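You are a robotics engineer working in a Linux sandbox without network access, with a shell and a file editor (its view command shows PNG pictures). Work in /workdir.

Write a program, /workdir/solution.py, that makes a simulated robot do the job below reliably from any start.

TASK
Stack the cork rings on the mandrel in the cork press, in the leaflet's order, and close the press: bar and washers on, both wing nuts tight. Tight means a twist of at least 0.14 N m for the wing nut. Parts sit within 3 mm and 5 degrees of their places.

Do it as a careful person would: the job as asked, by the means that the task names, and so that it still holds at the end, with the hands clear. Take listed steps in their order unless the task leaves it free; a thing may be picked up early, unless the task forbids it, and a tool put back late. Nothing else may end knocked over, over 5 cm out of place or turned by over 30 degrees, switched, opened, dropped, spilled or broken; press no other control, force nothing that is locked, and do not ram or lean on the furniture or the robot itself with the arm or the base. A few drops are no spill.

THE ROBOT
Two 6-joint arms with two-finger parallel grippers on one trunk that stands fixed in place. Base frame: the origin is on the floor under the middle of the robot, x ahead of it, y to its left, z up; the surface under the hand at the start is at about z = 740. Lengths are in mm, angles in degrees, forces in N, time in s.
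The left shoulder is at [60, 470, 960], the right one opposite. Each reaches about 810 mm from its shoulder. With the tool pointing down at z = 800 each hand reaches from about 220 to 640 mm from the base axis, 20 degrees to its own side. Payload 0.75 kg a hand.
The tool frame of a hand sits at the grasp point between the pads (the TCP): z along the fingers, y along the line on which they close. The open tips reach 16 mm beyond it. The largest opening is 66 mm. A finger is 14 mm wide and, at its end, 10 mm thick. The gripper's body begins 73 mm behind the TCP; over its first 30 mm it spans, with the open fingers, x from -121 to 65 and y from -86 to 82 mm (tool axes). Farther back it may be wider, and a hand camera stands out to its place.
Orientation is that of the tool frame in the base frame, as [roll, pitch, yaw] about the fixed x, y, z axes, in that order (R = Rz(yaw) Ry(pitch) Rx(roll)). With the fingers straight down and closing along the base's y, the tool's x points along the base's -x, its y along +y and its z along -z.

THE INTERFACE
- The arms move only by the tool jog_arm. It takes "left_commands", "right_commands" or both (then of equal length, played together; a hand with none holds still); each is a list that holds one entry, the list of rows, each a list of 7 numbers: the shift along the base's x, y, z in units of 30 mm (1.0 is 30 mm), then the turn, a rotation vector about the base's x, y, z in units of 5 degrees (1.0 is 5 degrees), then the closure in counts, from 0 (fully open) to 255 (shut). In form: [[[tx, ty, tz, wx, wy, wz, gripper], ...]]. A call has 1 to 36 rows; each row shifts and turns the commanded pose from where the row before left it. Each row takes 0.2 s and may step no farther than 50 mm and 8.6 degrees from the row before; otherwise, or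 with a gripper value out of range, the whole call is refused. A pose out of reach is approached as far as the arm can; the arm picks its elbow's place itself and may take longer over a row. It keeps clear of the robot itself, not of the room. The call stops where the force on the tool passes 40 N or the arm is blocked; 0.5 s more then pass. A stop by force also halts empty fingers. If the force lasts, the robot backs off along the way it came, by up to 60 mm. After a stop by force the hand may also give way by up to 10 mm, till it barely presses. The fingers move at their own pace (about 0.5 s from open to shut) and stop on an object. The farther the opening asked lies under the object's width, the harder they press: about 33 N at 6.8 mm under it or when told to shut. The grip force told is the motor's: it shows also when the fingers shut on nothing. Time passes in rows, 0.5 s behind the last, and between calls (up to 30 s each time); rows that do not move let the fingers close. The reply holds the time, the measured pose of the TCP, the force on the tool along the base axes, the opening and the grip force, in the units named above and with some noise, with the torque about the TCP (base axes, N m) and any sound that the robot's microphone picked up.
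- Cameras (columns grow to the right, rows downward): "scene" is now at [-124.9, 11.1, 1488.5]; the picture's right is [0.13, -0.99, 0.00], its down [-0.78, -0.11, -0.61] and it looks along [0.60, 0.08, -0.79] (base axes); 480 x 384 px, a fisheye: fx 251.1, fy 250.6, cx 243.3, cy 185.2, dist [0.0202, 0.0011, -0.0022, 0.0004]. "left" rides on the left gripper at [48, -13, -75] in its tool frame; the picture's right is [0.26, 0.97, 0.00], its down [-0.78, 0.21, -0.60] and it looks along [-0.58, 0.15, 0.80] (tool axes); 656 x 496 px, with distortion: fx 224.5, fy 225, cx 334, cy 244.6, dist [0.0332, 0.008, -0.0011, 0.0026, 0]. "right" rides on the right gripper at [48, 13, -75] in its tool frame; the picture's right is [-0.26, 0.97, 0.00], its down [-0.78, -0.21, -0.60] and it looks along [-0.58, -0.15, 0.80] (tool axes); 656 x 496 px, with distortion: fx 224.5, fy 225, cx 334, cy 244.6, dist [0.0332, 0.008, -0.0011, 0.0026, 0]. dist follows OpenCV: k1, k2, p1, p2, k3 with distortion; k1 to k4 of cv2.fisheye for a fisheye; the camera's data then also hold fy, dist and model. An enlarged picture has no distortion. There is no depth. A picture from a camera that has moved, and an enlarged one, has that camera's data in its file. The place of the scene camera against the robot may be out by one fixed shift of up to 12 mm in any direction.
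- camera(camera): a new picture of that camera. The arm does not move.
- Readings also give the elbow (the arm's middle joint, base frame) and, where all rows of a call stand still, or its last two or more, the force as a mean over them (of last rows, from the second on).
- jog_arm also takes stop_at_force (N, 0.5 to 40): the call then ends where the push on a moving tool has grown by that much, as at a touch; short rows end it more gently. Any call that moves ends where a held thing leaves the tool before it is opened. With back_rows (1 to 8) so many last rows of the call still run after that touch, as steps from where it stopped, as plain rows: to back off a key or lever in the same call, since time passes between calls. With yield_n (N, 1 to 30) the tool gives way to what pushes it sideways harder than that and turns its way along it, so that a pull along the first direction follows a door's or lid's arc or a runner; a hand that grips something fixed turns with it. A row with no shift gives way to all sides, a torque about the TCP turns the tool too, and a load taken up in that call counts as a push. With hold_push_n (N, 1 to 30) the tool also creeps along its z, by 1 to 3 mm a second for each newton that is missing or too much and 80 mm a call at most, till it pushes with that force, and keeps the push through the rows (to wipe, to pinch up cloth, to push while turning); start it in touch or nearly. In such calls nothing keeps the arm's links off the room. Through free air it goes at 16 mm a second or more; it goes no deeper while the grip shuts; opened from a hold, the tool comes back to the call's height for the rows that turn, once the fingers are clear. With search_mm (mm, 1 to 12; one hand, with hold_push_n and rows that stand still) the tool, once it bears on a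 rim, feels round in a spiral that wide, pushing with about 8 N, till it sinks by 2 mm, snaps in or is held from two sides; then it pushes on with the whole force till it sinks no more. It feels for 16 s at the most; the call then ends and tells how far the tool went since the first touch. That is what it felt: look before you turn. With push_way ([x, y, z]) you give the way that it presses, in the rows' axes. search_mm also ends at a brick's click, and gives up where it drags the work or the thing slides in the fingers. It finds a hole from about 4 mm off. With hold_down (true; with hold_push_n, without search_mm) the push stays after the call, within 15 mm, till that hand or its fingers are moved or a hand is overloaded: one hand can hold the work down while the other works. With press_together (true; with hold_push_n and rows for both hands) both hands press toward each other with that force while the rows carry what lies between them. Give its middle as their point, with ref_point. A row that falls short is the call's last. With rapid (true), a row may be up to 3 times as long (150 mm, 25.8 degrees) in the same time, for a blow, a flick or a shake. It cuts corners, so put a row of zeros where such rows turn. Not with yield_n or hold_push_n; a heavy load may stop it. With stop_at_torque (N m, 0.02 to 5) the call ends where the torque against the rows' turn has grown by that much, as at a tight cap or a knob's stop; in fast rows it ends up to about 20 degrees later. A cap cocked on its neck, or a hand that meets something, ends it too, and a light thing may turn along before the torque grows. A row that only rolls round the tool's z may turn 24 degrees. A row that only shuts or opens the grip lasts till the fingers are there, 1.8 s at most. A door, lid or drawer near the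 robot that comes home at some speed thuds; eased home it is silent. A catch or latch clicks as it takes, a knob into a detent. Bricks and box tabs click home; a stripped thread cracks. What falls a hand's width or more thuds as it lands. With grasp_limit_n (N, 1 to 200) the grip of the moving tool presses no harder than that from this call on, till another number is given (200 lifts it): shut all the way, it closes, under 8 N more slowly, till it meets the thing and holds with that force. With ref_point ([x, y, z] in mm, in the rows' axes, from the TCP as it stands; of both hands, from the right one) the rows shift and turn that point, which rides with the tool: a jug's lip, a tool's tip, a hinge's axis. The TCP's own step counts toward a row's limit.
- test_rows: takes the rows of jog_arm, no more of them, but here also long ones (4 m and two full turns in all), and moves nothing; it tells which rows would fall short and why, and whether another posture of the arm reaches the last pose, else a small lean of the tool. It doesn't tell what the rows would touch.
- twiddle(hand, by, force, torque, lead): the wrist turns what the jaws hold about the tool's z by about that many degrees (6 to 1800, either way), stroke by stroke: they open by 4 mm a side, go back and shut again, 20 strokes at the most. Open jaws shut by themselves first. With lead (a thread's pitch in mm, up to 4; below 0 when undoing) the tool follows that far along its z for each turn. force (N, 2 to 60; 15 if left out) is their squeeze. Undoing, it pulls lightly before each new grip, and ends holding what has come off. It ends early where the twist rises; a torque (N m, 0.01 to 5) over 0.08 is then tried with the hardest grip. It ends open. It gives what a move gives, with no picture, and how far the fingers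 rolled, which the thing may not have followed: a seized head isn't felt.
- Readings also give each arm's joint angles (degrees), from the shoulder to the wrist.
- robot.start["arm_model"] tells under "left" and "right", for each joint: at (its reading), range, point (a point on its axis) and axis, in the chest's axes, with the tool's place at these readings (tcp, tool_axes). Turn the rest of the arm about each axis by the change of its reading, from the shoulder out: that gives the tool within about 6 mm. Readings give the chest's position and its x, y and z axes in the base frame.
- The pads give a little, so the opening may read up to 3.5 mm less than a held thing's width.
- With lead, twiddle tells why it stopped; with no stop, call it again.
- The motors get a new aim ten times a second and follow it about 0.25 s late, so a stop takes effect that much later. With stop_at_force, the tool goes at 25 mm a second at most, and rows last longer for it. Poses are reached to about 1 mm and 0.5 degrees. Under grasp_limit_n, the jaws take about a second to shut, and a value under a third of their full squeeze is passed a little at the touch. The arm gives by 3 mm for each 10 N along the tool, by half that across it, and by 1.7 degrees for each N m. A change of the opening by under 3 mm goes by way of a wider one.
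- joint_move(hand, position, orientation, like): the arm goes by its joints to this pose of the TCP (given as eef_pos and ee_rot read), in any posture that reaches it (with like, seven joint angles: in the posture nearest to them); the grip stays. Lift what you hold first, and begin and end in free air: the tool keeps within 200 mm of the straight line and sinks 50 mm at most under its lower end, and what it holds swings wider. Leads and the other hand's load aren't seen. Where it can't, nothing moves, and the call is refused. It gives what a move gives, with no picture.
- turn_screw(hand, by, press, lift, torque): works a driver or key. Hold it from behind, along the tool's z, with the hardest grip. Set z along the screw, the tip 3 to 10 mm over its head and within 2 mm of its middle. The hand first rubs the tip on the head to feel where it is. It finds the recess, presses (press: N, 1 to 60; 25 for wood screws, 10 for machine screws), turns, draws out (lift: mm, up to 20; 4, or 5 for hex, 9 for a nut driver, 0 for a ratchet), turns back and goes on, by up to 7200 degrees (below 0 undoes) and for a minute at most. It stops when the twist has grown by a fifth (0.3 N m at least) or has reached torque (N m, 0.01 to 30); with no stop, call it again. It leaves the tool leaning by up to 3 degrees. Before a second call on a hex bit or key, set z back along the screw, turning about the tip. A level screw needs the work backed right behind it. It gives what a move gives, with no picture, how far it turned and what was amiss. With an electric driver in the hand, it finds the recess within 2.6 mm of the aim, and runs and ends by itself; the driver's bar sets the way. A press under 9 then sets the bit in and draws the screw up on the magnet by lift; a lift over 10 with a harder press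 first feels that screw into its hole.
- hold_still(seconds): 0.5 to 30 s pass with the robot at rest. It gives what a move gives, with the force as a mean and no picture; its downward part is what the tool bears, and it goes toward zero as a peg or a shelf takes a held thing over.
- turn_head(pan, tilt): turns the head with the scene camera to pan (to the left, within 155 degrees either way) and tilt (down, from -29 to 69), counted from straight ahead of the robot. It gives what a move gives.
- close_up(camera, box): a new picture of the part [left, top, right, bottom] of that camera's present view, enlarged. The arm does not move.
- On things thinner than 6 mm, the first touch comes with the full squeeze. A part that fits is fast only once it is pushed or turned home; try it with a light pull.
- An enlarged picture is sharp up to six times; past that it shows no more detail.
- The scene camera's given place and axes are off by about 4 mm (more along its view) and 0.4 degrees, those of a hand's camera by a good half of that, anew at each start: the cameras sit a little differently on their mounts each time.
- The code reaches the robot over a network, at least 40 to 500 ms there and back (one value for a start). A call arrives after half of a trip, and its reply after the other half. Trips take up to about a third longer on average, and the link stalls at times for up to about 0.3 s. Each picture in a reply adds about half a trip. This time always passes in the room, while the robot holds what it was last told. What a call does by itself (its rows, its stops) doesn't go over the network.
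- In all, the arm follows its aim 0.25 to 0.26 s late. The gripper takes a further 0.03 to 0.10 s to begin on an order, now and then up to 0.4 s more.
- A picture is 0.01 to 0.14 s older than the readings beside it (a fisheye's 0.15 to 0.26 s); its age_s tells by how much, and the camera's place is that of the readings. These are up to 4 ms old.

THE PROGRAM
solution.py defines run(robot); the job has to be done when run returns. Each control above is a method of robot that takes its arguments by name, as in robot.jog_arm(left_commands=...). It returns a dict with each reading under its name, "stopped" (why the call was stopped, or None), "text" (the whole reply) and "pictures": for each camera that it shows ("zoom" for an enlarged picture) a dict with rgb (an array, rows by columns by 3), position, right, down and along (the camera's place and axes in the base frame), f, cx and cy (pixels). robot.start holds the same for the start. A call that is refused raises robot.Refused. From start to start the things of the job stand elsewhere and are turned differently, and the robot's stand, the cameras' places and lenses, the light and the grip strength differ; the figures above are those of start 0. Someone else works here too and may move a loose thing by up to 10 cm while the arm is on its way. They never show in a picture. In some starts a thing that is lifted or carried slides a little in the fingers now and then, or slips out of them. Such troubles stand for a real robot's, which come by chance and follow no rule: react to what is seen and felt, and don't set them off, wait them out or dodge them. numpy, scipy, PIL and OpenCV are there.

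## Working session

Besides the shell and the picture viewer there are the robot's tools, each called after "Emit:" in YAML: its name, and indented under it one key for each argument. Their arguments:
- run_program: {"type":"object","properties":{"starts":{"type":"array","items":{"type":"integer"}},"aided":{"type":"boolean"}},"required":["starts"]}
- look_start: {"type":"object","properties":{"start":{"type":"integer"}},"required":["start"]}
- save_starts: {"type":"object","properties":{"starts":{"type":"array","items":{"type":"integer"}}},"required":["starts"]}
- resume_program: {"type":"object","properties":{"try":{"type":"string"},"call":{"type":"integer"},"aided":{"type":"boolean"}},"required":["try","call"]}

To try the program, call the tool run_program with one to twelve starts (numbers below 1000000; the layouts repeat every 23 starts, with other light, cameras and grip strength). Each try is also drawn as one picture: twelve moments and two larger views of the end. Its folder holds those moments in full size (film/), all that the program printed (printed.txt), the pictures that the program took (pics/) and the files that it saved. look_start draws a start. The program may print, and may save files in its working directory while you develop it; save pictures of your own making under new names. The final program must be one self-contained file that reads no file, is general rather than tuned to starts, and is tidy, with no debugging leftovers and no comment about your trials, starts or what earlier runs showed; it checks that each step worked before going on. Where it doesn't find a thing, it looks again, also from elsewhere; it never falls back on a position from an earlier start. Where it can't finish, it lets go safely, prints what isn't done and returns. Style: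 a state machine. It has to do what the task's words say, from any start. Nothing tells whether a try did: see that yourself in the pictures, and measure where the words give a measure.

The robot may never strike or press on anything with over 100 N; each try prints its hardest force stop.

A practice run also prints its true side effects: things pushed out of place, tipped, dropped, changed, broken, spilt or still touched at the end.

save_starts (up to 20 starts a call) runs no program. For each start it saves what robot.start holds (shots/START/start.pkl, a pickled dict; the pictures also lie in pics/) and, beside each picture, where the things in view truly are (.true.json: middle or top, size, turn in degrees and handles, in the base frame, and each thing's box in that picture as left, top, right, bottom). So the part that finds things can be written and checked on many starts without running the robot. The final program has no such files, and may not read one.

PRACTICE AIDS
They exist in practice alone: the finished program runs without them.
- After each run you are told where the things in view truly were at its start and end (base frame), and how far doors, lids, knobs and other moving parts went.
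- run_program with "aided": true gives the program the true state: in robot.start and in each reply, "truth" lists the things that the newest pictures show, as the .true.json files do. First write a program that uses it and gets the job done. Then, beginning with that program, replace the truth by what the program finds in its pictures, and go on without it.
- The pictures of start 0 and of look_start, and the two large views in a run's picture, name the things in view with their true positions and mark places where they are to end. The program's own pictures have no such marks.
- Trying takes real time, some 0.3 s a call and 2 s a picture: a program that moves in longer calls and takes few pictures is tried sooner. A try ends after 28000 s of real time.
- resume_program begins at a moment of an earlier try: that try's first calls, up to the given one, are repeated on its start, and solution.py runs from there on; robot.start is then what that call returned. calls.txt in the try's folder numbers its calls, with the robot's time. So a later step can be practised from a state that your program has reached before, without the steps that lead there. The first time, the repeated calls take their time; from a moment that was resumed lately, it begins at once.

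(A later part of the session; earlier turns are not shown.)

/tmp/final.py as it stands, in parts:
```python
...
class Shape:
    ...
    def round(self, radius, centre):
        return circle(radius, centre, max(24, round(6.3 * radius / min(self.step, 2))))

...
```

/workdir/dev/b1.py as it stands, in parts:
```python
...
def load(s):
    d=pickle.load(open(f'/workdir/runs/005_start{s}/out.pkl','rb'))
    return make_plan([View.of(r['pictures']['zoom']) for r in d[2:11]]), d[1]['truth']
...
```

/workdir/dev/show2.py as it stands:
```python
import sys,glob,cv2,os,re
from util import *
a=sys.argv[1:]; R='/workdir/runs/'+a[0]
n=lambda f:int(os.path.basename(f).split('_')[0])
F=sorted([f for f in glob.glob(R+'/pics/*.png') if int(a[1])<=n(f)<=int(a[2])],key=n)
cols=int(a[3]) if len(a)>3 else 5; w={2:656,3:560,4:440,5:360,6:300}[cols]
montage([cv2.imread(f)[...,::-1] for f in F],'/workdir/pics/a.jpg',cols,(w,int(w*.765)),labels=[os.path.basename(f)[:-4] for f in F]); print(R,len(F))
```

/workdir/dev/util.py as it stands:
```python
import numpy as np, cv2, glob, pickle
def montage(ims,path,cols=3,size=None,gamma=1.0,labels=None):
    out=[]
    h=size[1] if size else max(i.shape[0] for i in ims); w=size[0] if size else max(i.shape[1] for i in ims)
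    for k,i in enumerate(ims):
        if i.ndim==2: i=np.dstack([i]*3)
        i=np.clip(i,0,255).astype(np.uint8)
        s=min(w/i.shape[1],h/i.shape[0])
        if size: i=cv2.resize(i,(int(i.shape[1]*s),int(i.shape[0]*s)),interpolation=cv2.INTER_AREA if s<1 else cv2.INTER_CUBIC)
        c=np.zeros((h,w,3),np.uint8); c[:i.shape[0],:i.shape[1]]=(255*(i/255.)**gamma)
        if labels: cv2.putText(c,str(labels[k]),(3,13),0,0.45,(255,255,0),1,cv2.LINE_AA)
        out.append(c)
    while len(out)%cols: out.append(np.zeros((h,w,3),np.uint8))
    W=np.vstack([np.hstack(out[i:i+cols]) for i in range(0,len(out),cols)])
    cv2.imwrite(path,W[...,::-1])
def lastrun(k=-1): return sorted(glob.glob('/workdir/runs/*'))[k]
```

View /workdir/pics/a.jpg

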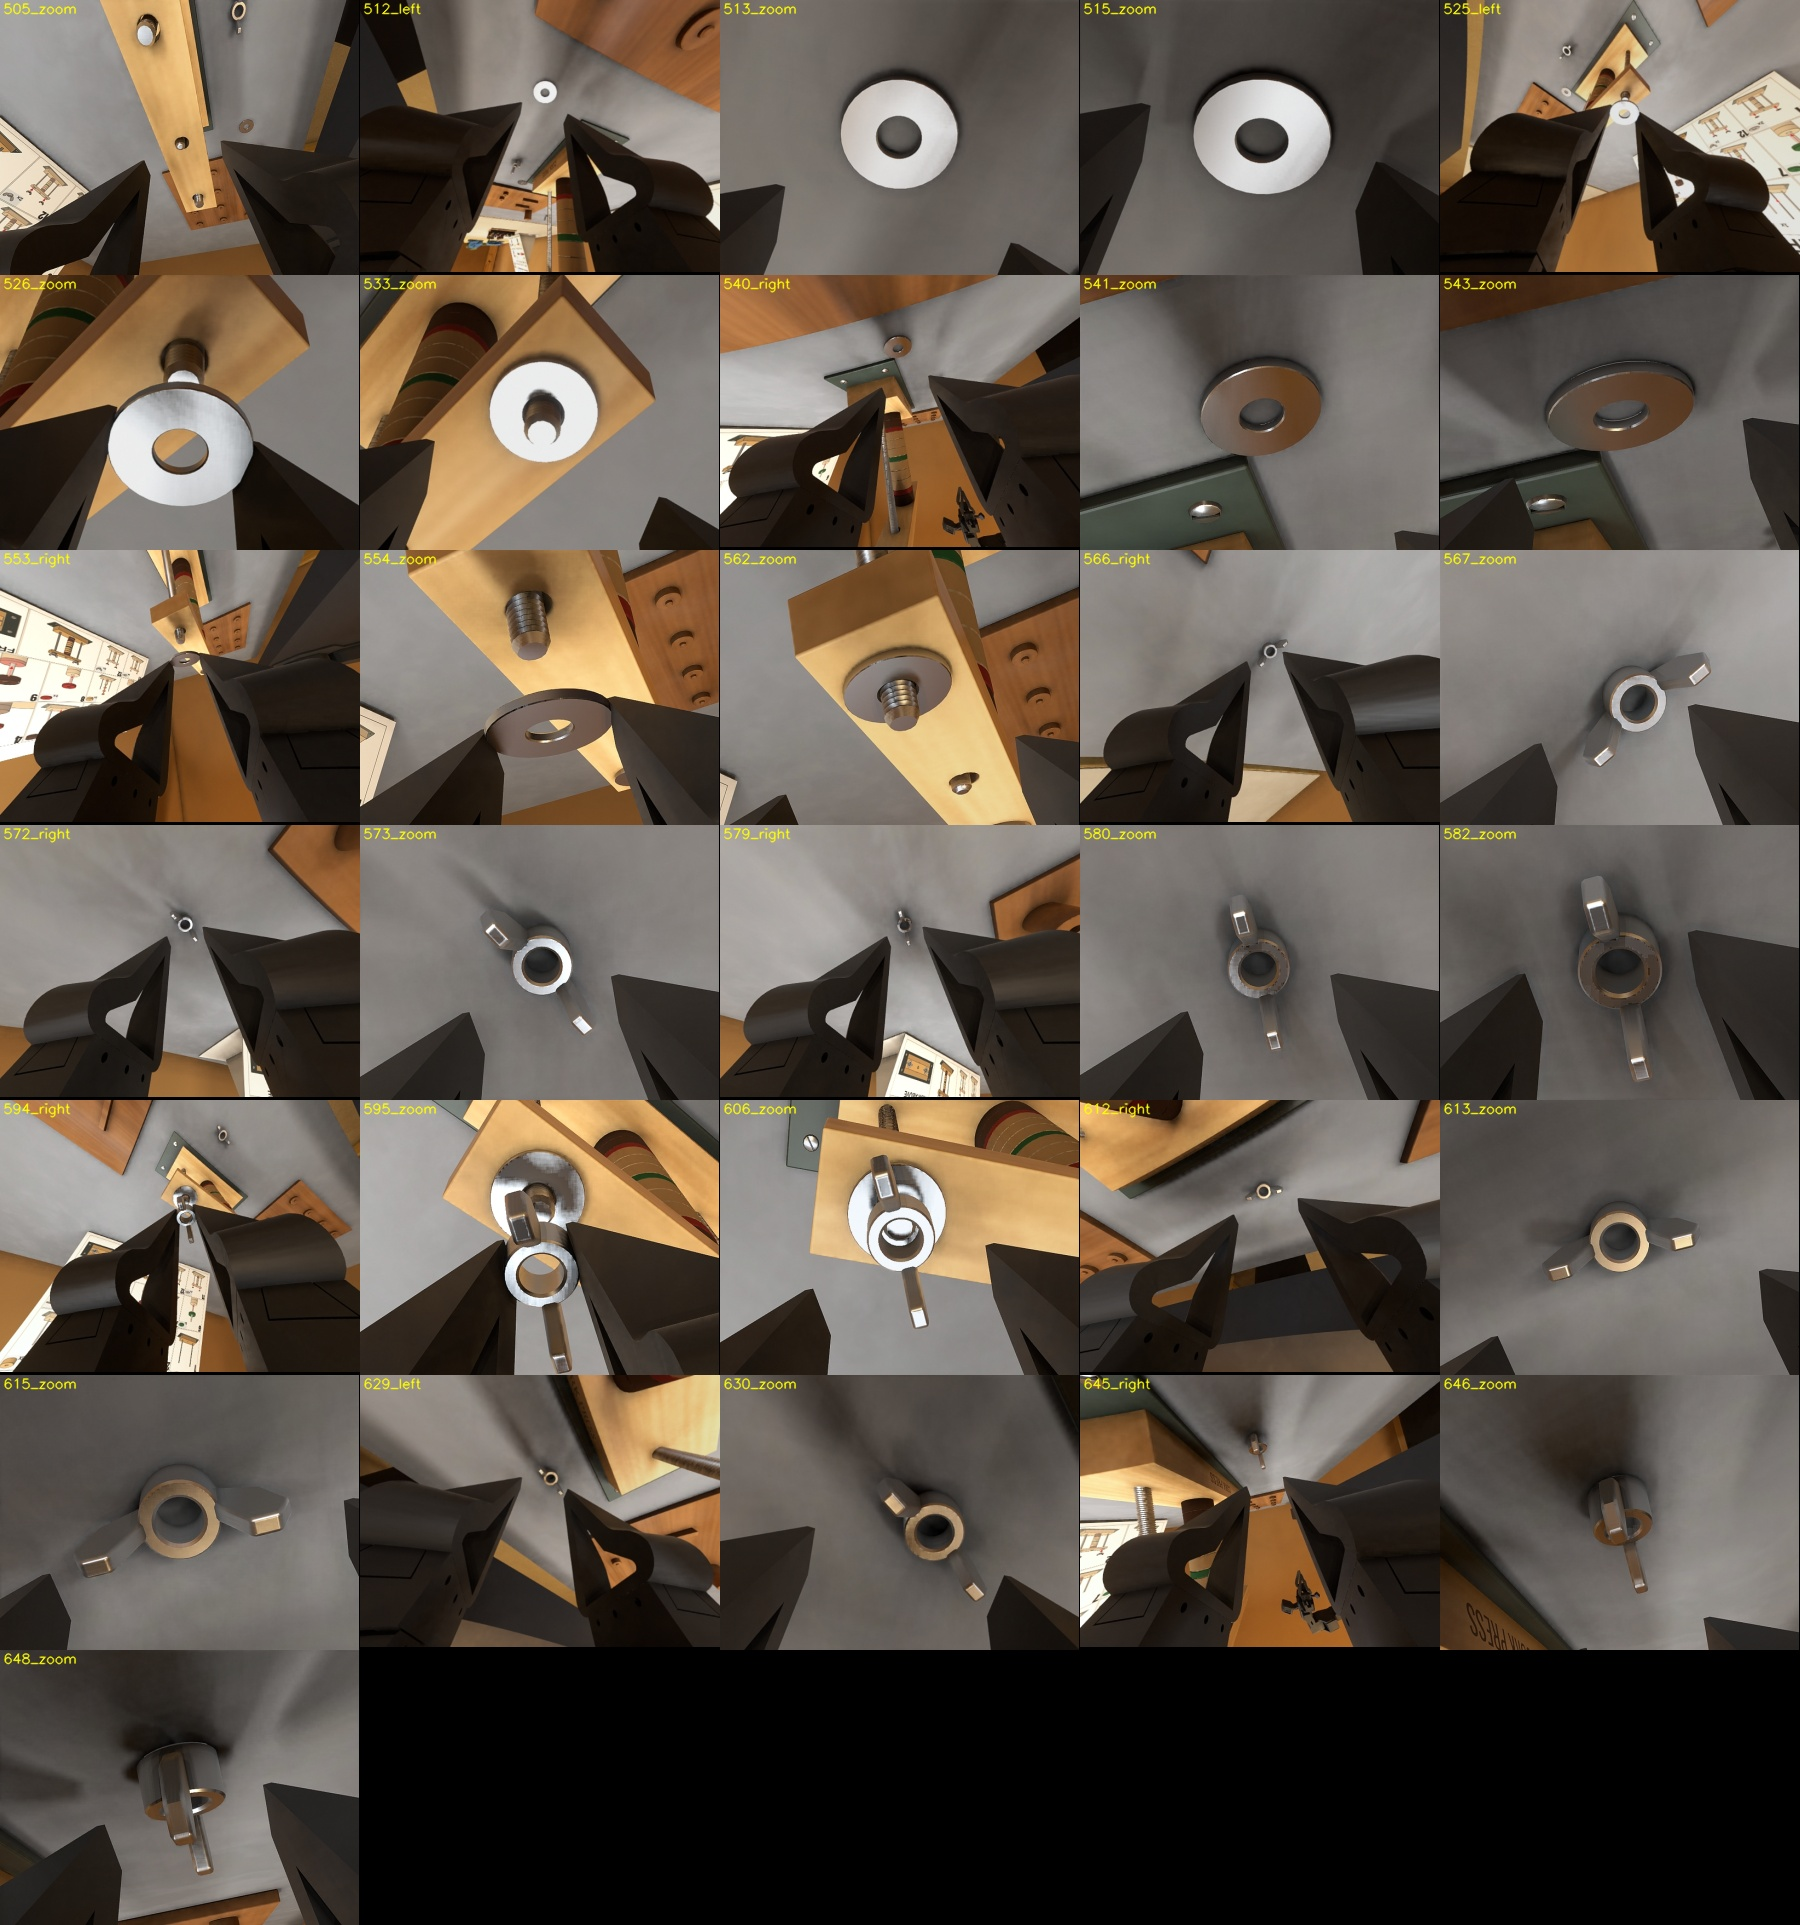

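```bash
cd /workdir; cat src/f_arm.py
```

```text
# ---------------------------------------------------------------------------------------------
# One arm: its body, its motions and its camera.
# ---------------------------------------------------------------------------------------------

WIDEST, TIP = 66.0, 16.0
UNLIMITED = 200   # the limit on the grip that lifts any limit


def block(xs, ys, zs):
    return Shape(1).box(xs, ys, zs, drawn=False).solids[0]


def finger_shape(side):
    """A finger in the tool's axes, with the inner edge of its tip at y = 0."""
    def section(back):
        xs, ys = (-1.5 - 0.357 * back, 8.5 + 0.193 * back), (0.101 * back - 0.1, min(1.6 + 0.451 * back, 26))
        return np.array([(xs[i], side * ys[k], TIP - back) for i, k in ((0, 0), (1, 0), (1, 1), (0, 1))])

    tip, near, pocket = section(0), section(22), np.array([2.25, side * 1.7, -1.74])
    shape = Shape(1.0).draw(segment(tip[0], tip[1], 0.8), *(segment(tip[k], near[k], 1) for k in range(3)),
                            *(segment(pocket, pocket + 0.6 * (near[k] - tip[k]), 1.3) for k in range(2)))
    shape.solids.append(Solid(np.concatenate([tip, section(54), section(72), section(72) - 17 * UP])))
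    return shape


FINGERS = {side: finger_shape(side) for side in (-1, 1)}
# The pads make a fingertip blunter to the touch than it looks.
PAD_X, PAD_THICKNESS = (-6.0, 8.3), 8.4
PADDED = {side: Solid([*shape.solids[0].corners, *((x, side * PAD_THICKNESS, TIP) for x in PAD_X), (PAD_X[0], 0, TIP)])
          for side, shape in FINGERS.items()}
HAND_BODY = [block((-35, 30), (-84, 84), (-105, -73)), block((28, 65), (-30, 30), (-100, -73)),
             block((-121, -35), (-32, 32), (-160, -97)), block((-40, 35), (-45, 45), (-225, -105))]
FOREARM_BODY = block((-30, 30), (-35, 35), (0, FOREARM))


def fingers(tool, opening, padded=True):
    return [(PADDED[side] if padded else shape.solids[0]).at(tool @ frame([0, side * opening / 2, 0]))
            for side, shape in FINGERS.items()]


class Obstacles:
    """Solids to be kept clear of."""

    def __init__(self, solids):
        self.solids = solids
        self.low, self.high = (np.array([getattr(s, end) for s in self.solids]).reshape(-1, 3)
                               for end in ("low", "high"))

    def distance(self, solid, enough, heeded=True):
        """The solid's distance from the nearest of those heeded, up to enough."""
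        near = (np.maximum(self.low - solid.high, solid.low - self.high) < enough).all(1) & heeded
        return min([enough, *(solid.gap(self.solids[k]) for k in np.flatnonzero(near))])

    def gap(self, solid, enough, floor=True):
        """The solid's distance from them and the table, up to enough; without floor, all under it is ignored."""
        above = solid.low[2] - TABLE
        return min(above if floor or above < -1 else enough,
                   self.distance(solid, enough, floor | (self.high[:, 2] > solid.low[2] + 1)))

    def finger_room(self, tool, opening, enough=20, floor=True):
        return min(self.gap(solid, enough, floor) for solid in fingers(tool, opening))

    def body_room(self, side, tool, enough=25):
        forearm = FOREARM_BODY.at(links(side, solve(side, tool))[1])
        return min(self.gap(solid, enough) for solid in (forearm, *(solid.at(tool) for solid in HAND_BODY)))

    def room(self, side, tool, opening, enough):
        return self.finger_room(tool, opening, enough), self.body_room(side, tool, enough)


# The robot's platform, and the other arm when it is parked.
OWN_BODY = {side: Obstacles([block((-200, 190), (-700, 700), (600, 835)),
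                             block((-60, 170), (-350 * sign, -560 * sign), (835, 1300)),
                             block((-100, 360), (-350 * sign, -560 * sign), (1060, 1450))])
            for side, sign in SIDES.items()}


def cramped(side, q, least=6):
    """Whether the arm would come so near to the robot's own body that it refuses to move."""
    _, fore, tool = links(side, q)
    body = (FOREARM_BODY.at(fore), *(solid.at(tool) for solid in HAND_BODY), *fingers(tool, WIDEST))
    return any(OWN_BODY[side].distance(solid, least) < least for solid in body)


def effort(side, q):
    """What a posture costs; infinite if the arm can't take it."""
    cost = strain(q)
    return np.inf if cost < np.inf and cramped(side, q) else cost


class Arm:
    """Moves one hand to true poses. The joints stick, so their slack is tracked and taken up."""

    SLACK = np.array([0.12, 0.95, 0.4, 0.1, 0.13, 0.13])
    SAG = np.array([2.5, 5, 6, 6, 5, 6])   # the most that a free joint rests off its command
    FREE, PRESSING = 5, 7                  # the most bearing in free air, and the least that is sure to be a touch

    def __init__(self, robot, side):
        self.robot, self.side = robot, side
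        self.read(robot.start)
        self.lens = View.of(robot.start["pictures"][side])
        self.calibration = Calibration(side, inverse(forward(side, self.q)) @ self.lens.pose)
        self.aim = forward(side, self.q)   # the commanded pose
        self.exact = False                 # whether that is known exactly
        self.slack, self.sag = np.zeros(6), np.zeros(6)
        self.closure, self.squeeze = 0, UNLIMITED
        self.mounted = False               # whether the camera's place on the hand is known
        self.load, self.width = None, 0    # the thing in the fingers, in the tool's frame, and its width there

    def read(self, reply):
        self.angles = reply[f"{self.side}_joint angles"]
        self.q = np.array(self.angles, float)[[0, 1, 3, 4, 5, 6]]
        self.q[[0, 3, 5]] *= -SIDES[self.side]
        self.opening = reply[f"{self.side}_opening"]
        self.force = np.array(reply.get(f"{self.side}_mean force", reply[f"{self.side}_wrist_force"]))
        self.torque = np.array(reply[f"{self.side}_ft_torque"])
        self.stopped = reply.get("stopped")

    @property
    def pose(self):
        return self.calibration.tool(self.q)

    @property
    def held(self):
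        """The thing in the fingers, in the base frame."""
        return Thing(self.load.kind, self.pose @ self.load.pose)

    @property
    def holding(self):
        return self.load is not None and max(self.width - 4, 0.8) < self.opening < self.width + 1.5

    @property
    def bearing(self):
        """The downward push that the shoulder's motor gives, its friction included, in N."""
        upper, _, tool = links(self.side, self.q)
        arm = (tool[:3, 3] - upper[:3, 3]) / 1000
        return -(np.cross(arm, self.force) + self.torque) @ upper[:3, 1] / np.hypot(*arm[:2])

    def jog(self, steps, **options):
        """Play steps (shift in mm, turn in degrees) of the commanded pose; tells whether all were played."""
        rows = [[*map(float, np.divide(step, [30, 30, 30, 5, 5, 5])), self.closure] for step in steps]
        for lot in np.array_split(np.arange(len(rows)), -(-len(rows) // 36)):
            self.read(self.robot.jog_arm(**{f"{self.side}_commands": [[rows[k] for k in lot]]}, **options))
            if self.stopped:
                self.aim, self.slack, self.exact = forward(self.side, self.q), np.zeros(6), False
                return False
            for k in lot:
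                self.aim = nudged(self.aim, steps[k])
        return True

    def anchor(self):
        """In free air, command the aim outright: from then on it is known exactly, until a stop."""
        angles = Rotation.from_matrix(self.aim[:3, :3]).as_euler("xyz", degrees=True)
        self.read(self.robot.joint_move(hand=self.side, position=self.aim[:3, 3].tolist(),
                                        orientation=angles.tolist(), like=list(self.angles)))
        self.exact = not self.stopped

    def relax(self):
        """Bring the commands to the middle of the joints' slack, where the arm doesn't creep."""
        middle = forward(self.side, solve(self.side, self.aim) - self.slack)
        self.jog([difference(middle, self.aim)])
        self.slack = np.zeros(6)

    def roll(self, angle, pace=23, **options):
        """Turn the last joint alone, by about pace degrees a row."""
        count = int(abs(angle) / pace) + 1
        return self.jog([np.r_[0, 0, 0, self.aim[:3, 2] * angle / count]] * count, **options)

    def follow(self, postures, rest=2, touch=False, **options):
        """Go through these postures, one to a row, each joint's command leading it by its slack.

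        With touch the shoulder keeps what it has fallen behind, and so presses a little harder each time.
        """
        start, lead, aim, steps = self.q, self.slack, self.aim, []
        lag = wrap(solve(self.side, aim) - start - lead)
        sag = np.clip(lag, -self.SAG, self.SAG)
        self.exact = self.exact and np.array_equal(sag, lag)
        if self.exact and not touch:
            self.sag = sag
        low, high = -self.SLACK, self.SLACK.copy()
        if touch:
            high[1] = max(high[1], lead[1])
        for before, posture in zip([start, *postures], postures):
            lead = np.clip(lead + 25 * (posture - before), low, high)
            last, aim = aim, forward(self.side, posture + sag + lead)
            step = difference(aim, last)
            parts = int(max(np.linalg.norm(step[:3]) / 48, np.linalg.norm(step[3:]) / 8.4)) + 1
            steps += [step / parts] * parts
        done = self.jog(steps + [np.zeros(6)] * rest, **options)
        if done:
            behind = lead + postures[-1] - self.q
            moved = np.abs(self.q - start) > 0.25
            self.slack = behind if touch else np.where(moved, lead, np.clip(behind, -self.SLACK, self.SLACK))
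            record(self, start, postures, lead, touch)
        return done

    @staticmethod
    def eased(count):
        share = np.arange(1, count + 1) / count
        return 0.3 * share + 0.7 * share * share * (3 - 2 * share)

    def swing_to(self, q, pace=30):
        """Go straight in joint space, by about pace mm a row."""
        way = difference(forward(self.side, q), forward(self.side, self.q))
        length = max(np.linalg.norm(way[:3]), 5 * np.linalg.norm(way[3:]), 3 * np.abs(q - self.q).max())
        return self.follow([self.q + share * (q - self.q) for share in self.eased(int(length / pace) + 2)])

    def line(self, pose, pace, eased=True):
        """The postures on the straight way to a true tool pose, about pace mm apart."""
        start = forward(self.side, self.q)
        way = difference(forward(self.side, self.calibration.joints(pose)), start)
        count = int(max(np.linalg.norm(way[:3]), 3 * np.linalg.norm(way[3:])) / pace) + 1
        shares = self.eased(count) if eased else np.arange(1, count + 1) / count
        return [solve(self.side, nudged(start, share * way)) for share in shares]

    def glide(self, pose, pace=8, **options):
        return self.follow(self.line(pose, pace, not options), **options)

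    def rub(self, pose):
        """Go straight to a true tool pose, pressing down lightly all the way."""
        return self.follow([q + np.eye(6)[1] for q in (self.q, *self.line(pose, 4, False))])

    def levers(self, point, rise):
        """The joint changes for a unit nudge of a point of the hand, sparing the sticky joints."""
        def travel(q):
            return difference(forward(self.side, q) @ frame(point), forward(self.side, self.q) @ frame(point))

        yaw = 8 if self.load and self.load.kind == "bar" else 1
        weights = np.array([10, 10, 10 * rise, 1, 1, yaw])[:, None]
        free = [0, 1, 3, 4, 5] if rise else [0, 3, 4, 5]
        slope = jacobian(travel, self.q, np.full(6, 0.01))[1][:, free] * weights
        change = np.zeros((6, 6))
        change[free] = np.linalg.solve(slope.T @ slope + 0.3 * np.eye(len(free)), (slope * weights).T)
        return change

    def fall(self, point):
        """How a point of the hand moves for each degree that the shoulder alone lowers it."""
        return apply(self.calibration.tool(self.q + np.eye(6)[1]), point) - apply(self.pose, point)

    def sink(self, nudge, point, press=0):
        """Nudge a point of the hand softly downward, wrist first; the shoulder then presses so many mm farther."""
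        change = self.levers(point, True) @ nudge
        down = np.eye(6)[1] * max(change[1] - press / self.fall(point)[2], 0)
        change[1] = 0
        return self.follow([self.q + change + share * down for share in np.linspace(0, 1, int(down[1] / 0.25) + 2)],
                           touch=True)

    def set_down(self, pose, point, firmly=False):
        """From just above, bring a point of the hand down on what lies under its place in that pose."""
        softness = 4.5 * (span(pose[:3, 3], shoulder(self.side)) / 600) ** 2
        self.sink(np.r_[apply(pose, point) - apply(self.pose, point), 0, 0, 0], point, 2.5 + softness)
        for _ in range(4 * firmly):
            miss = apply(pose, point) - apply(self.pose, point)
            log('   down', -miss, self.bearing)
            if self.bearing > self.PRESSING or self.stopped or miss[2] > 4:
                break
            self.sink(np.r_[miss[:2], 0, 0, 0, 0], point, (self.PRESSING + 2 - self.bearing) * softness / 2.5)

    def settle(self, pose, point=(0, 0, 0), level=0.5, height=1.0, tries=8):
        """Bring the hand to a true pose, with that point of it to within level and height mm, unless it touches."""
        for _ in range(tries):
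            miss = difference(pose @ frame(point), self.pose @ frame(point))
            if np.linalg.norm(miss[:3]) > 4 or np.linalg.norm(miss[3:]) > 1.6:
                done = self.glide(pose, 5)
            elif np.hypot(*miss[:2]) > level or abs(miss[2]) > height:
                done = self.follow([self.q + self.levers(point, abs(miss[2]) > 0.6 * height) @ miss])
            else:
                return True
            if not done or self.bearing > self.PRESSING:
                return False
        return np.linalg.norm(miss[:3]) < 2 * (level + height)

    def grip(self, opening, squeeze=UNLIMITED):
        """Set the fingers' opening; 0 shuts them on whatever is between them, with that force at most."""
        options = {"grasp_limit_n": squeeze} if squeeze != self.squeeze else {}
        self.closure, self.squeeze = int(round(255 * np.clip(1 - opening / WIDEST, 0, 1))), squeeze
        return self.jog([np.zeros(6)] * (4 if squeeze == UNLIMITED else 8), **options)

    def clear_way(self, a, b, ends, obstacles, margin):
        """Whether the hand and its load keep clear from posture a to b; near the ends, less room will do."""
        length = 8 * np.abs(b - a)[:3].max() + 3 * np.abs(b - a)[3:].max()
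        for share in np.linspace(0, 1, int(length / min(15, 2 * margin)) + 2):
            q = a + share * (b - a)
            tool = self.calibration.tool(q)
            need = min(margin, 0.25 * min(np.linalg.norm(tool[:3, 3] - end) for end in ends) - 2)
            load = Thing(self.load.kind, tool @ self.load.pose).solids if self.load else []
            if (min(*obstacles.room(self.side, tool, self.opening, margin),
                    *(obstacles.gap(solid, margin) for solid in load)) < need
                    or cramped(self.side, q, min(need + 2, 8))):
                return False
        return True

    def raised(self, q, z, drawn_in=0):
        """A posture like q with the tool at least at the height z, drawn in as far as that takes."""
        tool = forward(self.side, q)
        inward = unit((shoulder(self.side) - tool[:3, 3]) * [1, 1, 0])
        for back in range(drawn_in, 300, 20):
            above = solve(self.side, shifted(tool, max(z - tool[2, 3], 0) * UP + back * inward))
            if above[2] > JOINT_LOW[2] + 5:
                break
        if np.abs(above - q)[[3, 5]].max() > 60:
            above[[3, 5]] = q[[3, 5]]
        return np.clip(above, JOINT_LOW, JOINT_HIGH)

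    def lifts(self, q):
        """Ways from a posture up into free air: none, straight up, or first to one side."""
        ways = [[self.raised(q, z, back)] for z in (830, 900, 990, 1060, 1130) for back in (0, 100)]
        for way, step in product(range(0, 360, 30), ([35, 0, 10], [90, 0, 40])):
            aside = solve(self.side, shifted(forward(self.side, q), rot_z(way) @ step))
            if strain(aside, 2) < np.inf and np.abs(aside - q).max() < 45:
                ways.append([aside, self.raised(aside, 1020)])
        return [[]] + ways

    def route(self, goal, obstacles):
        """The shortest of a few ways up, over and down to the goal posture that keeps clear."""
        ends = [self.calibration.tool(q)[:3, 3] for q in (self.q, goal)]

        @cache
        def clear(a, b, margin):
            return self.clear_way(np.array(a), np.array(b), ends, obstacles, margin)

        def length(way):
            return np.linalg.norm(np.diff(way, axis=0) * [1, 1, 1, 0.4, 0.4, 0.3], axis=1).sum() + 5 * len(way)

        ways = sorted(([self.q, *up, *down[::-1], goal] for up, down in product(self.lifts(self.q), self.lifts(goal))),
                      key=length)
        for margin in (25, 12, 5):
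            for way in ways:
                legs = [(tuple(a), tuple(b)) for a, b in zip(way, way[1:])]
                if all(clear(*leg, margin) for leg in (legs[-1], *legs)):
                    return way[1:]
        return None

    def travel(self, pose, obstacles):
        """Go to a true tool pose through free air, halting shortly before it; tells whether the hand got there."""
        if not self.exact:
            self.aim = forward(self.side, np.clip(self.q + self.sag + self.slack, JOINT_LOW, JOINT_HIGH))
            with suppress(self.robot.Refused):
                self.anchor()
            log('anchored', self.exact, self.sag)
        way = self.route(self.calibration.joints(pose), obstacles)
        if way is None:
            return False
        before = [self.q, *way][-2]
        if np.abs(way[-1] - before).max() > 25:
            way.insert(-1, 0.2 * before + 0.8 * way[-1])
        there = (all(self.swing_to(q, 22 if self.load else 30) for q in way)
                 and (self.off(pose) < 4 or self.off(pose) < 45 and self.glide(pose) and self.off(pose) < 10))
        self.exact = self.exact and there
        return there

    def off(self, pose):
        return np.linalg.norm(pose[:3, 3] - self.pose[:3, 3])

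    def look(self, points=None, border=0):
        """A picture from the hand: wide, or enlarged to hold these points and border mm round them."""
        self.lens.pose = self.calibration.camera(self.q)
        if points is None:
            view = View.of(self.robot.camera(camera=self.side)["pictures"][self.side])
        else:
            pixels, size = self.lens.project(points), np.array(self.lens.rgb.shape[1::-1])
            extent = np.ptp(pixels, axis=0) + 2 * border * self.lens.scale(np.mean(points, 0))
            half = size / 2 * np.clip((extent / size).max(), 1 / 5, 0.8)
            middle = np.clip((pixels.min(0) + pixels.max(0)) / 2, half, size - half)
            box = [int(round(value)) for value in (*(middle - half), *(middle + half))]
            view = View.of(self.robot.close_up(camera=self.side, box=box)["pictures"]["zoom"])
        view.pose = self.lens.pose
        view.blinds = fingers(self.pose, self.opening, False)
        if self.load and points is None:
            view.blinds += self.held.solids
        return view

    def find_fingers(self):
        """Learn how the camera sits on the hand from how it sees the fingertips."""
        items, offsets = [], []
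        for opening in (26, WIDEST):
            self.grip(opening)
            view = self.look(apply(self.pose, [[0, -opening / 2, 0], [0, opening / 2, 0]]), 22)
            view.pose, view.blinds = self.calibration.mount, []
            items += [(view, shape) for shape in FINGERS.values()]
            offsets += [frame([0, side * self.opening / 2, 0]) for side in FINGERS]
        return self.calibration.register_mount(items, offsets)
```

```bash
cd /workdir/dev; python3 - <<'EOF'
import glob, json, os, numpy as np
R='/workdir/runs/044_start306'
n=lambda f:int(os.path.basename(f).split('_')[0])
for f in sorted(glob.glob(R+'/pics/*.json'),key=n):
    if 610<=n(f)<=730:
        d=json.load(open(f)); p=np.array(d['position']); a=np.array(d['along'])
        c=np.array([d['cx'],d['cy']]); im=np.array([328,248]); r=a+np.array(d['right'])*(im-c)[0]/d['f']+np.array(d['down'])*(im-c)[1]/d['f']
        print(os.path.basename(f), p, a.round(2), 'hit', (p+r*(748-p[2])/r[2]).round())
EOF
python3 show2.py 044_start306 645 720 5
```

```text
612_right.json [331.  -79.  874.3] [-0.56  0.22 -0.8 ] hit [242. -39. 748.]
613_zoom.json [331.  -79.1 874.2] [-0.56  0.22 -0.8 ] hit [294. -65. 748.]
615_zoom.json [329.8 -79.5 846.2] [-0.55  0.22 -0.8 ] hit [294. -65. 748.]
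629_left.json [320.4 -16.5 868. ] [-0.33 -0.49 -0.81] hit [267. -89. 748.]
630_zoom.json [320.4 -16.5 868. ] [-0.33 -0.49 -0.81] hit [294. -51. 748.]
645_right.json [ 291.6 -163.   804.3] [ 0.03  0.99 -0.1 ] hit [331. 477. 748.]
646_zoom.json [ 291.6 -162.9  804.3] [ 0.03  0.99 -0.1 ] hit [289. -77. 748.]
648_zoom.json [ 294.  -163.9  779.8] [ 0.02  0.99 -0.11] hit [291. -78. 748.]
685_right.json [338.  -50.9 863.3] [-0.53 -0.26 -0.81] hit [258. -86. 748.]
686_zoom.json [338.  -50.8 863.3] [-0.53 -0.26 -0.81] hit [302. -71. 748.]
688_zoom.json [337.  -48.5 838.9] [-0.53 -0.27 -0.81] hit [301. -70. 748.]
693_zoom.json [338.4 -48.  857.4] [-0.52 -0.26 -0.81] hit [293. -74. 748.]
700_right.json [ 509.4 -115.9  875.9] [-0.26 -0.03 -0.97] hit [ 472. -117.  748.]
706_zoom.json [ 510.5 -116.6  875.5] [-0.26 -0.02 -0.97] hit [ 499. -117.  748.]
713_right.json [ 434.4 -134.1  844.8] [ 0.8   0.24 -0.55] hit [580. -96. 748.]
714_zoom.json [ 434.4 -134.1  844.8] [ 0.8   0.24 -0.55] hit [ 501. -110.  748.]
716_zoom.json [ 435.7 -133.   822.5] [ 0.8   0.23 -0.56] hit [ 501. -111.  748.]
724_right.json [ 327.5  -29.6 1017. ] [ 0.55  0.62 -0.56] hit [612. 266. 748.]
725_zoom.json [ 327.6  -29.6 1017. ] [ 0.55  0.62 -0.56] hit [479. 158. 748.]
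/workdir/runs/044_start306 12
```

```bash
cd /workdir; sed -n 95,543p src/g_plan.py
```

```text
@dataclass(frozen=True, eq=False)
class Seat:
    """Where a part is to be put, and how far above that it meets its rod or hole, if any."""
    pose: np.ndarray
    depth: float = 0
    turns: tuple = ALL_ROUND

    def at(self, height, turn=0):
        return self.pose @ frame(height * UP, rot_z(turn))

    def moved(self, motion):
        return Seat(motion @ self.pose, self.depth, self.turns)


@dataclass(frozen=True, eq=False)
class Carry:
    """Taking a part to its seat in the press or, failing that, to a handier spot on the table."""
    arm: Arm
    part: Thing
    hold: Hold
    grip: np.ndarray   # the tool's pose in the part's frame, as it is held
    skew: float        # by how much the shutting fingers turn the part
    opening: float
    grounded: bool     # whether the fingertips have to touch what the part lies on
    seat: Seat = None

    @property
    def key(self):
        return self.arm.side, self.hold

    def tool(self, part):
        return part.pose @ frame(axes=rot_z(self.skew)) @ self.grip

    def room(self, part, obstacles):
        """How much room the open fingers have as they close in on the part; none if they'd miss the ground."""
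        if self.grounded and obstacles.finger_room(self.tool(part), self.opening) > 4:
            return -1
        return min(obstacles.finger_room(approach(part.kind, self.tool(part), share), self.opening, floor=False)
                   for share in (0, 0.3))


@dataclass(frozen=True, eq=False)
class Drag:
    """Drawing a part along the table with the shut fingertips pressed on it, best with a corner in its bore."""
    arm: Arm
    part: Thing
    axes: np.ndarray
    aside: np.ndarray   # where the part is pressed, from the middle of its top
    shift: np.ndarray = None
    key, opening = "drag", 0

    @property
    def point(self):
        """The lowest point of the shut fingertips."""
        return np.array([np.interp(-self.axes[2, 0], (-0.12, 0.12), PAD_X),
                         np.interp(-self.axes[2, 1], (-0.12, 0.12), (-PAD_THICKNESS, PAD_THICKNESS)), TIP])

    def tool(self, part):
        return frame(apply(part.pose, HEIGHT[part.kind] / 2 * UP) + self.aside - self.axes @ self.point, self.axes)

    def end(self, tool):
        """Where the drag takes the hand from that pose; it turns along with the arm."""
        start = apply(tool, self.point)
        outward = start - shoulder(self.arm.side)
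        turn = heading(outward + self.shift) - heading(outward)
        return frame(start + self.shift, rot_z(turn)) @ shifted(tool, -start)


def backed(tool, distance):
    return tool @ frame(-distance * UP)


def approach(kind, tool, share=1):
    """The tool's pose before it closes in on a part."""
    if kind == "mandrel":
        return backed(tool, 45 * share)
    return shifted(tool, 35 * share * unit(UP - tool[2, 1] * tool[:3, 1]))


def finger_cost(room):
    return np.inf if room < 0.5 else 2 * np.exp(-room / 2.5)


def body_cost(room):
    return np.inf if room < 4 else 4 * np.exp(-room / 7)


def cheapest(options, extra=lambda option: 0):
    """The best of (cost, option) pairs, once the dear extra cost is added: (cost, option)."""
    best = (np.inf, None)
    for cost, option in sorted(options, key=itemgetter(0)):
        if cost >= best[0]:
            break
        best = min(best, (cost + extra(option), option), key=itemgetter(0))
    return best


def best_posture(arm, options, extra):
    """The best of (price, tool pose, option) triples, with the arm's strain and the extra cost: (cost, option)."""
    def rest(item):
        least, tool, option = item
        cost = effort(arm.side, arm.calibration.joints(tool, 1)) - least
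        return cost + extra(tool, option) if cost < np.inf else cost

    cost, item = cheapest([(price + least, (least, tool, option)) for price, tool, option in options
                           for least in [strain(solve(arm.side, tool), 7)]], rest)
    return cost, item and item[2]


def plan_pick(arm, part, hold, obstacles):
    """The best way for this arm to take the part in that hold: (cost, grasp)."""
    if span(part.place, shoulder(arm.side)) > 830:
        return np.inf, None
    grasps = {}

    def extra(tool, choice):
        turn, skew = choice
        start = approach(part.kind, tool)
        cost = body_cost(min(obstacles.body_room(arm.side, pose) for pose in (tool, start)))
        if cost + effort(arm.side, arm.calibration.joints(start, 1)) == np.inf:
            return np.inf
        width = max(hold.width, 30 * math.sin(math.radians(abs(skew))) + 4 * bool(skew))
        more, grasps[choice] = cheapest(
            [(price + 0.2 * (7 - play), Carry(arm, part, hold, hold.grip(turn, higher), skew, width + 2 * play,
                                              hold.grounded(higher)))
             for higher, price in hold.levels(part).items() for play in (7, 4, 2.5)],
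            lambda grasp: finger_cost(grasp.room(part, obstacles)))
        return cost + more

    options = [((skew / 36) ** 2, part.pose @ hold.grip(turn + skew), (turn, skew))
               for turn in hold.turns for skew in hold.skews(part)]
    cost, choice = best_posture(arm, [option for option in options if option[1][2, 2] < -0.3], extra)
    return cost, grasps.get(choice)


def released(width):
    """The fingers' opening when they have let go of a part of that width."""
    return width + (11 if width > 25 else 16)


def descent(side, hold, grip, seat, turn, obstacles):
    """How near to its seat the hand can bring the part, and what that costs: (cost, height)."""
    best, crowding = (np.inf, None), 0
    for height in np.linspace(seat.depth, 0, math.ceil(seat.depth / 12) + 1):
        tool = seat.at(height, turn) @ grip
        room = obstacles.finger_room(tool, released(hold.width), floor=False) - 3 * (hold.kind in RINGS)
        crowding = max(crowding, finger_cost(room) + body_cost(obstacles.body_room(side, tool)))
        cost = crowding + effort(side, solve(side, tool)) / 4
        if cost == np.inf:
            break
        if height == 0 or hold.kind in RINGS and height < seat.depth:
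            best = min(best, (cost + (height / 80) ** 2, height))
    return best


def plan_place(arm, hold, grip, seat, obstacles):
    """The best turn about its axis with which to bring the part to its seat: (cost, turn)."""
    above = seat.depth + 20 * bool(seat.depth)
    return best_posture(arm, [(0, seat.at(above, turn) @ grip, turn) for turn in seat.turns],
                        lambda _, turn: descent(arm.side, hold, grip, seat, turn, obstacles)[0])


def laid(kind, grip, spot):
    """The grip as it counts for laying a part on a spot: if the hand is too low, the part drops the last bit."""
    if kind == "mandrel":
        grip = frame(axes=rot_z(-heading(grip[:3, 2]))) @ grip
    excess = angle_between(grip[:3, 2], -UP) - (48 if grip[2, 0] < 0 else 38)
    leaning = excess > 3 and spot.pose[2, 2] > 0.5
    lean = frame(axes=rot(leaning * excess * unit(np.cross(grip[:3, 2], -UP))))
    solids = Thing(kind, spot.pose @ lean).solids + fingers(spot.pose @ lean @ grip, 0)
    return shifted(lean @ grip, (TABLE - min(solid.low[2] for solid in solids)) * spot.pose[2, :3])


def hand_cost(arm, tool, opening, obstacles):
    return finger_cost(obstacles.finger_room(tool, opening)) + body_cost(obstacles.body_room(arm.side, tool))


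def plan_hook(arm, part, obstacles):
    """The best way for this arm to press its fingertips on the part: (cost, drag)."""
    wings = Obstacles(part.solids[1:])

    def crowding(tool, _):
        cost = hand_cost(arm, tool, 0, obstacles)
        if cost == np.inf or any(wings.distance(solid, 1) < -1 for solid in fingers(tool, 0)):
            return np.inf
        return max(cost, hand_cost(arm, shifted(tool, 35 * UP), 0, obstacles))

    outward = heading(part.place - shoulder(arm.side))
    stances = [pointing(outward + azimuth, tilt) @ rot_z(roll) for azimuth in range(-90, 91, 10)
               for tilt in (*range(0, 53, 4), 60, 68, 76) for roll in range(-105, 106, 15)]
    for asides in ([0 * UP], circle(8, 0 * UP, 6)[:, 0])[:1 + (part.kind == "washer")]:
        drags = [Drag(arm, part, axes, aside) for axes in stances for aside in asides]
        cost, drag = best_posture(arm, [(np.exp(-np.abs(drag.axes[2, :2]).min() / 0.15), drag.tool(part), drag)
                                        for drag in drags], crowding)
        if drag:
            break
    return cost, drag


def plan_look(arm, point, distance, obstacles):
    """The best tool pose from which to see a point that far ahead of the fingers: (cost, pose)."""
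    around = point + circle(12, 4 * UP, 6)[:, 0]

    def extra(pose, _):
        eye = (pose @ arm.calibration.mount)[:3, 3]
        hidden = np.any([solid.hides(eye, around) for solid in obstacles.solids if solid.high[2] > TABLE + 20], 0)
        return body_cost(min(obstacles.room(arm.side, pose, WIDEST, 40)) - 10) + 6 * hidden.mean()

    poses = [backed(frame(point, pointing(azimuth, tilt)), distance)
             for azimuth in ALL_ROUND[::3] for tilt in (0, 15, 30, 45)]
    return best_posture(arm, [(1 + pose[2, 2], pose, pose) for pose in poses], extra)


def on_side(part):
    return part.kind == "nut" and part.tilt > 60


def variants(part):
    """The frames in which a part may be taken: a round one with its y level, a lying one from either end."""
    if part.kind == "bar":
        poses = [max((part.pose @ frame(axes=rot_y(turn)) for turn in (0, 180)), key=lambda pose: pose[2, 2])]
    elif part.kind == "nut":
        poses = [part.pose @ frame(axes=rot_z(180 * (on_side(part) and part.pose[2, 1] < 0)))]
    else:
        poses = [part.pose @ frame(axes=rot_y(turn)) for turn in (0, 180)[:1 + (part.tilt > 60)]]
        poses = [pose @ frame(axes=rot_z(heading(pose[2, :2]))) for pose in poses]
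    return [Thing(part.kind, pose, part.score) for pose in poses]


# ---------------------------------------------------------------------------------------------
# What is known of the table and of the things on it, and the moves that this allows.
# ---------------------------------------------------------------------------------------------

ORDER = ("mandrel", "burl", "burl", "red", "plain", "plain", "plain", "green", "plain", "plain", "plain",
         "red", "burl", "bar", "washer", "washer", "nut", "nut")
ROD_TOP = BLOCK_TOP - HOLE_DEPTH + HEIGHT["mandrel"]
RELAY_PRICE, DRAG_PRICE = 1.0, 2.0


class Bench:
    def __init__(self, outline, fixtures, loose):
        self.outline, self.fixtures, self.loose, self.placed = outline, fixtures, loose, []
        self.press = fixtures[0]
        left, right = max(outline[:, 1].max(), 660), min(outline[:, 1].min(), -660)
        self.walls = [block((-200, 900), ys, (TABLE, 1500)) for ys in ((right - 200, right), (left, left + 200))]
        self.failures = Counter()   # of each kind of move, since the last part was fitted
        self.phantoms = []          # parts that weren't there when the hand came for them
        self.unsure = []            # a part that was let go of in the press and hasn't been seen there yet

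    @property
    def things(self):
        return self.fixtures + self.placed + self.unsure + self.loose

    @property
    def kind(self):
        return ORDER[len(self.placed)]

    @property
    def candidates(self):
        return [part for part in self.loose if part.kind == self.kind]

    @property
    def missing(self):
        return lacking(ORDER, self.placed + self.loose)

    def others(self, part):
        return [thing for thing in self.things if span(thing.place, part.place) > 0.01]

    def forget(self, part):
        self.loose = [thing for thing in self.loose if span(thing.place, part.place) > 0.01]

    def note(self, part):
        """Take in a part that a hand has seen, set down on what is under it; gives it as noted."""
        self.loose = [thing for thing in self.loose if span(thing.place, part.place) > 15]
        pose = part.pose if part.tilt > 4 else frame(part.place, swing(part.pose[:3, 2], UP) @ part.pose[:3, :3])
        self.loose.append(rested(Thing(part.kind, pose, part.score), part.place + UP, solids_of(self.things), 3, 3))
        return self.loose[-1]

    def update(self, found):
        """Take in a new survey; of the parts that it doesn't show, keep as many as are lacking."""
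        old, self.loose = self.loose, found
        for part in old:
            if part.kind in self.missing and all(span(part.place, thing.place) > 15 for thing in self.loose):
                self.loose.append(part)

    def flat(self, kind, point):
        """A part lying flat under that point."""
        return rested(Thing(kind, frame([*point[:2], TABLE + 12])), np.r_[point[:2], 2000], solids_of(self.fixtures))

    def likely_places(self, hints):
        """Where to look for missing parts: at the hints, in the scene camera's blind spots, then all round."""
        board = next((thing for thing in self.fixtures if thing.kind == "parts board"), self.press)
        stand = apply(board.pose, STAND)
        first = [*hints[:1], *apply(self.press.pose, [[55, -50, 0], [55, 50, 0]]), stand + 35 * unit(stand * [1, 1, 0]),
                 *hints[1:4]]
        middle = (board.place + first[0]) / 2
        return ([np.r_[point[:2], TABLE + 4] for point in first]
                + sorted((point + 4 * UP for point in self.grid(45, 10)
                          if min(span(point, shoulder(side)) for side in SIDES) < 740), key=lambda p: span(p, middle)))

    def obstacles(self, but=None):
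        return Obstacles(solids_of(self.others(but) if but else self.things) + self.walls)

    def inside(self, point):
        """How far that point is from the table's edges."""
        return cv2.pointPolygonTest(np.float32(self.outline[:, :2]), (float(point[0]), float(point[1])), True)

    def grid(self, step, border):
        points = [np.array([x, y, TABLE]) for x in range(260, 720, step) for y in range(-750, 751, step)]
        return [point for point in points if self.inside(point) > border]

    def seats(self):
        """Where the next part may go."""
        kind = self.kind
        level = BLOCK_TOP + sum(HEIGHT[thing.kind] for thing in self.placed if thing.kind in (*RINGS, "bar"))
        level += {"mandrel": -HOLE_DEPTH, "nut": HEIGHT["washer"]}.get(kind, 0)
        mouth = BLOCK_TOP if kind == "mandrel" else ROD_TOP if kind in RINGS else STUD_TOP
        poses = [self.press.pose @ frame([0, y, level + HEIGHT[kind] / 2]) for y in (-STUD_Y, STUD_Y)]
        if kind not in ("washer", "nut"):
            poses = [self.press.pose @ frame((level + HEIGHT[kind] / 2) * UP)]
        elif self.placed[-1].kind == kind:
            poses = [max(poses, key=lambda pose: span(pose[:3, 3], self.placed[-1].place))]
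        return [Seat(pose, mouth - level, (0, 180) if kind == "bar" else ALL_ROUND) for pose in poses]

    def spots(self, kind, arm, lying=False):
        """Free spots on the table for a part, upright or on its side, from the handiest for this arm on."""
        obstacles, spots, lying = self.obstacles(), [], lying or kind == "mandrel"
        rest = ON_SIDE[kind] if lying else frame(HEIGHT[kind] / 2 * UP)
        period, ahead, turns = {"mandrel": (180, 0, (0,)), "nut": (360, 90, (0,)) if lying else (180, 0, (0, 180)),
                                "bar": (180, 90, (0, 180))}.get(kind, (1, 0, ALL_ROUND))
        for point in self.grid(30, 50):
            way = point - shoulder(arm.side)
            distance = np.hypot(*way[:2])
            for yaw in range(0, 360 if lying else period, 30) if distance < 640 else ():
                pose = frame(point, rot_z(yaw)) @ rest
                room = obstacles.gap(Thing(kind, shifted(pose, UP)).solids[0], 50, floor=False)
                if room > (30 if kind == "nut" else 15):
                    spots.append((((distance - 500) / 120) ** 2 + abs(point[1]) / 200 + (50 - room) / 20
                                  + (wrap(heading(way) - yaw - ahead, period) / 60) ** 2, Seat(pose, 0, turns)))
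        return [seat for _, seat in sorted(spots, key=itemgetter(0))]

    def price(self, arm, hold):
        return hold.price + 1.5 * max(self.failures[arm.side, hold], 0) ** 1.5

    def servings(self, arms):
        """What it costs each arm to bring the next part to each seat in each hold: (cost, (arm, hold, seat))."""
        obstacles = self.obstacles()
        options = [(self.price(arm, hold) + plan_place(arm, hold, hold.grip(), seat, obstacles)[0], (arm, hold, seat))
                   for arm in arms for hold in HOLDS[self.kind] if hold.firm for seat in self.seats()]
        return [option for option in options if option[0] < np.inf]

    def grasps(self, arms, part, ways=None):
        """The best grasp for each arm and each way to hold the part: (cost, grasp)."""
        obstacles, ways = self.obstacles(part), ways or (RIGHTING if on_side(part) else HOLDS[part.kind])
        return [(cost + self.price(arm, hold), grasp) for arm in arms for hold in ways
                for variant in variants(part) for cost, grasp in [plan_pick(arm, variant, hold, obstacles)] if grasp]

    def direct(self, parts, servings):
        """The cheapest way to bring one of the parts straight to the press: (cost, carry)."""
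        carries = {}

        def extra(option):
            part, (arm, hold, seat) = option
            cost, grasp = plan_pick(arm, part, hold, self.obstacles(part))
            carries[option] = grasp and replace(grasp, seat=seat)
            return cost

        parts = [variant for part in parts for variant in variants(part)]
        cost, option = cheapest([(cost, (part, serving)) for cost, serving in servings for part in parts], extra)
        return cost, carries.get(option)

    def relay(self, grasps, spots, onward):
        """The cheapest way to carry a part, in one of the grasps, to one of the spots: (cost, carry)."""
        carries = []

        def laying(grasp):
            grip = laid(grasp.part.kind, grasp.grip, spot)
            return plan_place(grasp.arm, grasp.hold, grip, spot, self.obstacles(grasp.part))[0]

        for rank, spot in enumerate(spots[:300] if grasps else ()):
            if rank > 5 and cheapest(carries)[1]:
                break
            cost, grasp = cheapest(grasps, laying)
            if grasp:
                cost += RELAY_PRICE + onward(Thing(grasp.part.kind, spot.pose))
                carries.append((cost, replace(grasp, seat=spot)))
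        return cheapest(carries)

    def turn_about(self, arms, nut):
        """The cheapest way to lay a nut, still on its side, so that it can be set upright: (cost, carry)."""
        grasps = self.grasps(arms, nut, SHIFTING)
        spots = self.spots("nut", cheapest(grasps)[1].arm, True) if grasps else []
        cost, carry = self.relay(grasps, spots, lambda moved: cheapest(self.grasps(arms, moved))[0])
        return cost + RELAY_PRICE + 4, carry

    def drags(self, hook, obstacles):
        """The drags from that hook that keep clear of the obstacles: in each direction the longest, and a few more."""
        arm, part = hook.arm, hook.part
        for way in range(0, 360, 15):
            clear = []
            for length in range(10, 151, 10):
                drag = replace(hook, shift=length * rot_z(way)[:, 0])
                tool, moved = drag.end(hook.tool(part)), Thing(part.kind, shifted(part.pose, drag.shift + UP / 2))
                if (effort(arm.side, arm.calibration.joints(tool, 1)) + hand_cost(arm, tool, 0, obstacles) == np.inf
                        or obstacles.gap(moved.solids[0], 5, floor=False) < min(length / 10 - 2, 4)
                        or self.inside(moved.place) < 40):
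                    break
                clear.append(drag)
            yield from clear[:0:-4]

    def drag(self, arms, part):
        """The cheapest way to draw a part to where it can be taken, or at least into the open: (cost, drag)."""
        obstacles, options = self.obstacles(part), []
        for arm in arms if part.kind not in ("mandrel", "bar") and part.tilt < 42 else ():
            cost, hook = plan_hook(arm, part, obstacles)
            if hook:
                options += [(cost + np.linalg.norm(drag.shift) / 150, drag) for drag in self.drags(hook, obstacles)]

        def onward(drag):
            moved = self.flat(part.kind, part.place + drag.shift)
            gain = span(moved.place, self.press.place) - span(part.place, self.press.place)
            ways = [(hold.price, (arm, hold)) for arm in arms for hold in HOLDS[part.kind]]
            return min(12 - gain / 30, cheapest(ways, lambda way: plan_pick(way[0], moved, way[1], obstacles)[0])[0])

        cost, drag = cheapest(options, onward)
        return cost + DRAG_PRICE + 8 * (part.kind == "nut") + self.failures[Drag.key], drag

    def next_move(self, arms, busy):
        """The best Carry or Drag for the part whose turn it is, or None; the busy arm is preferred."""
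        parts = self.candidates
        servings = [(cost + 0.3 * (serving[0] is not busy), serving) for cost, serving in self.servings(arms)]
        if not servings:
            return None
        least, (server, _, _) = cheapest(servings)
        moves = [self.direct(parts, servings)]
        if cheapest(moves)[0] > least + 2:
            grasps = [grasp for part in parts for grasp in self.grasps(arms, part)]
            spots = self.spots(self.kind, server)
            moves.append(self.relay(grasps, spots, lambda part: self.direct([part], servings)[0]))
        for part in parts:
            if cheapest(moves)[0] > least + 5:
                cost, move = (self.turn_about if on_side(part) else self.drag)(arms, part)
                moves.append((cost + least, move))
        log('move', self.kind, cheapest(moves)[0], np.array([m[0] for m in moves]), least)
        return cheapest(moves)[1]
```

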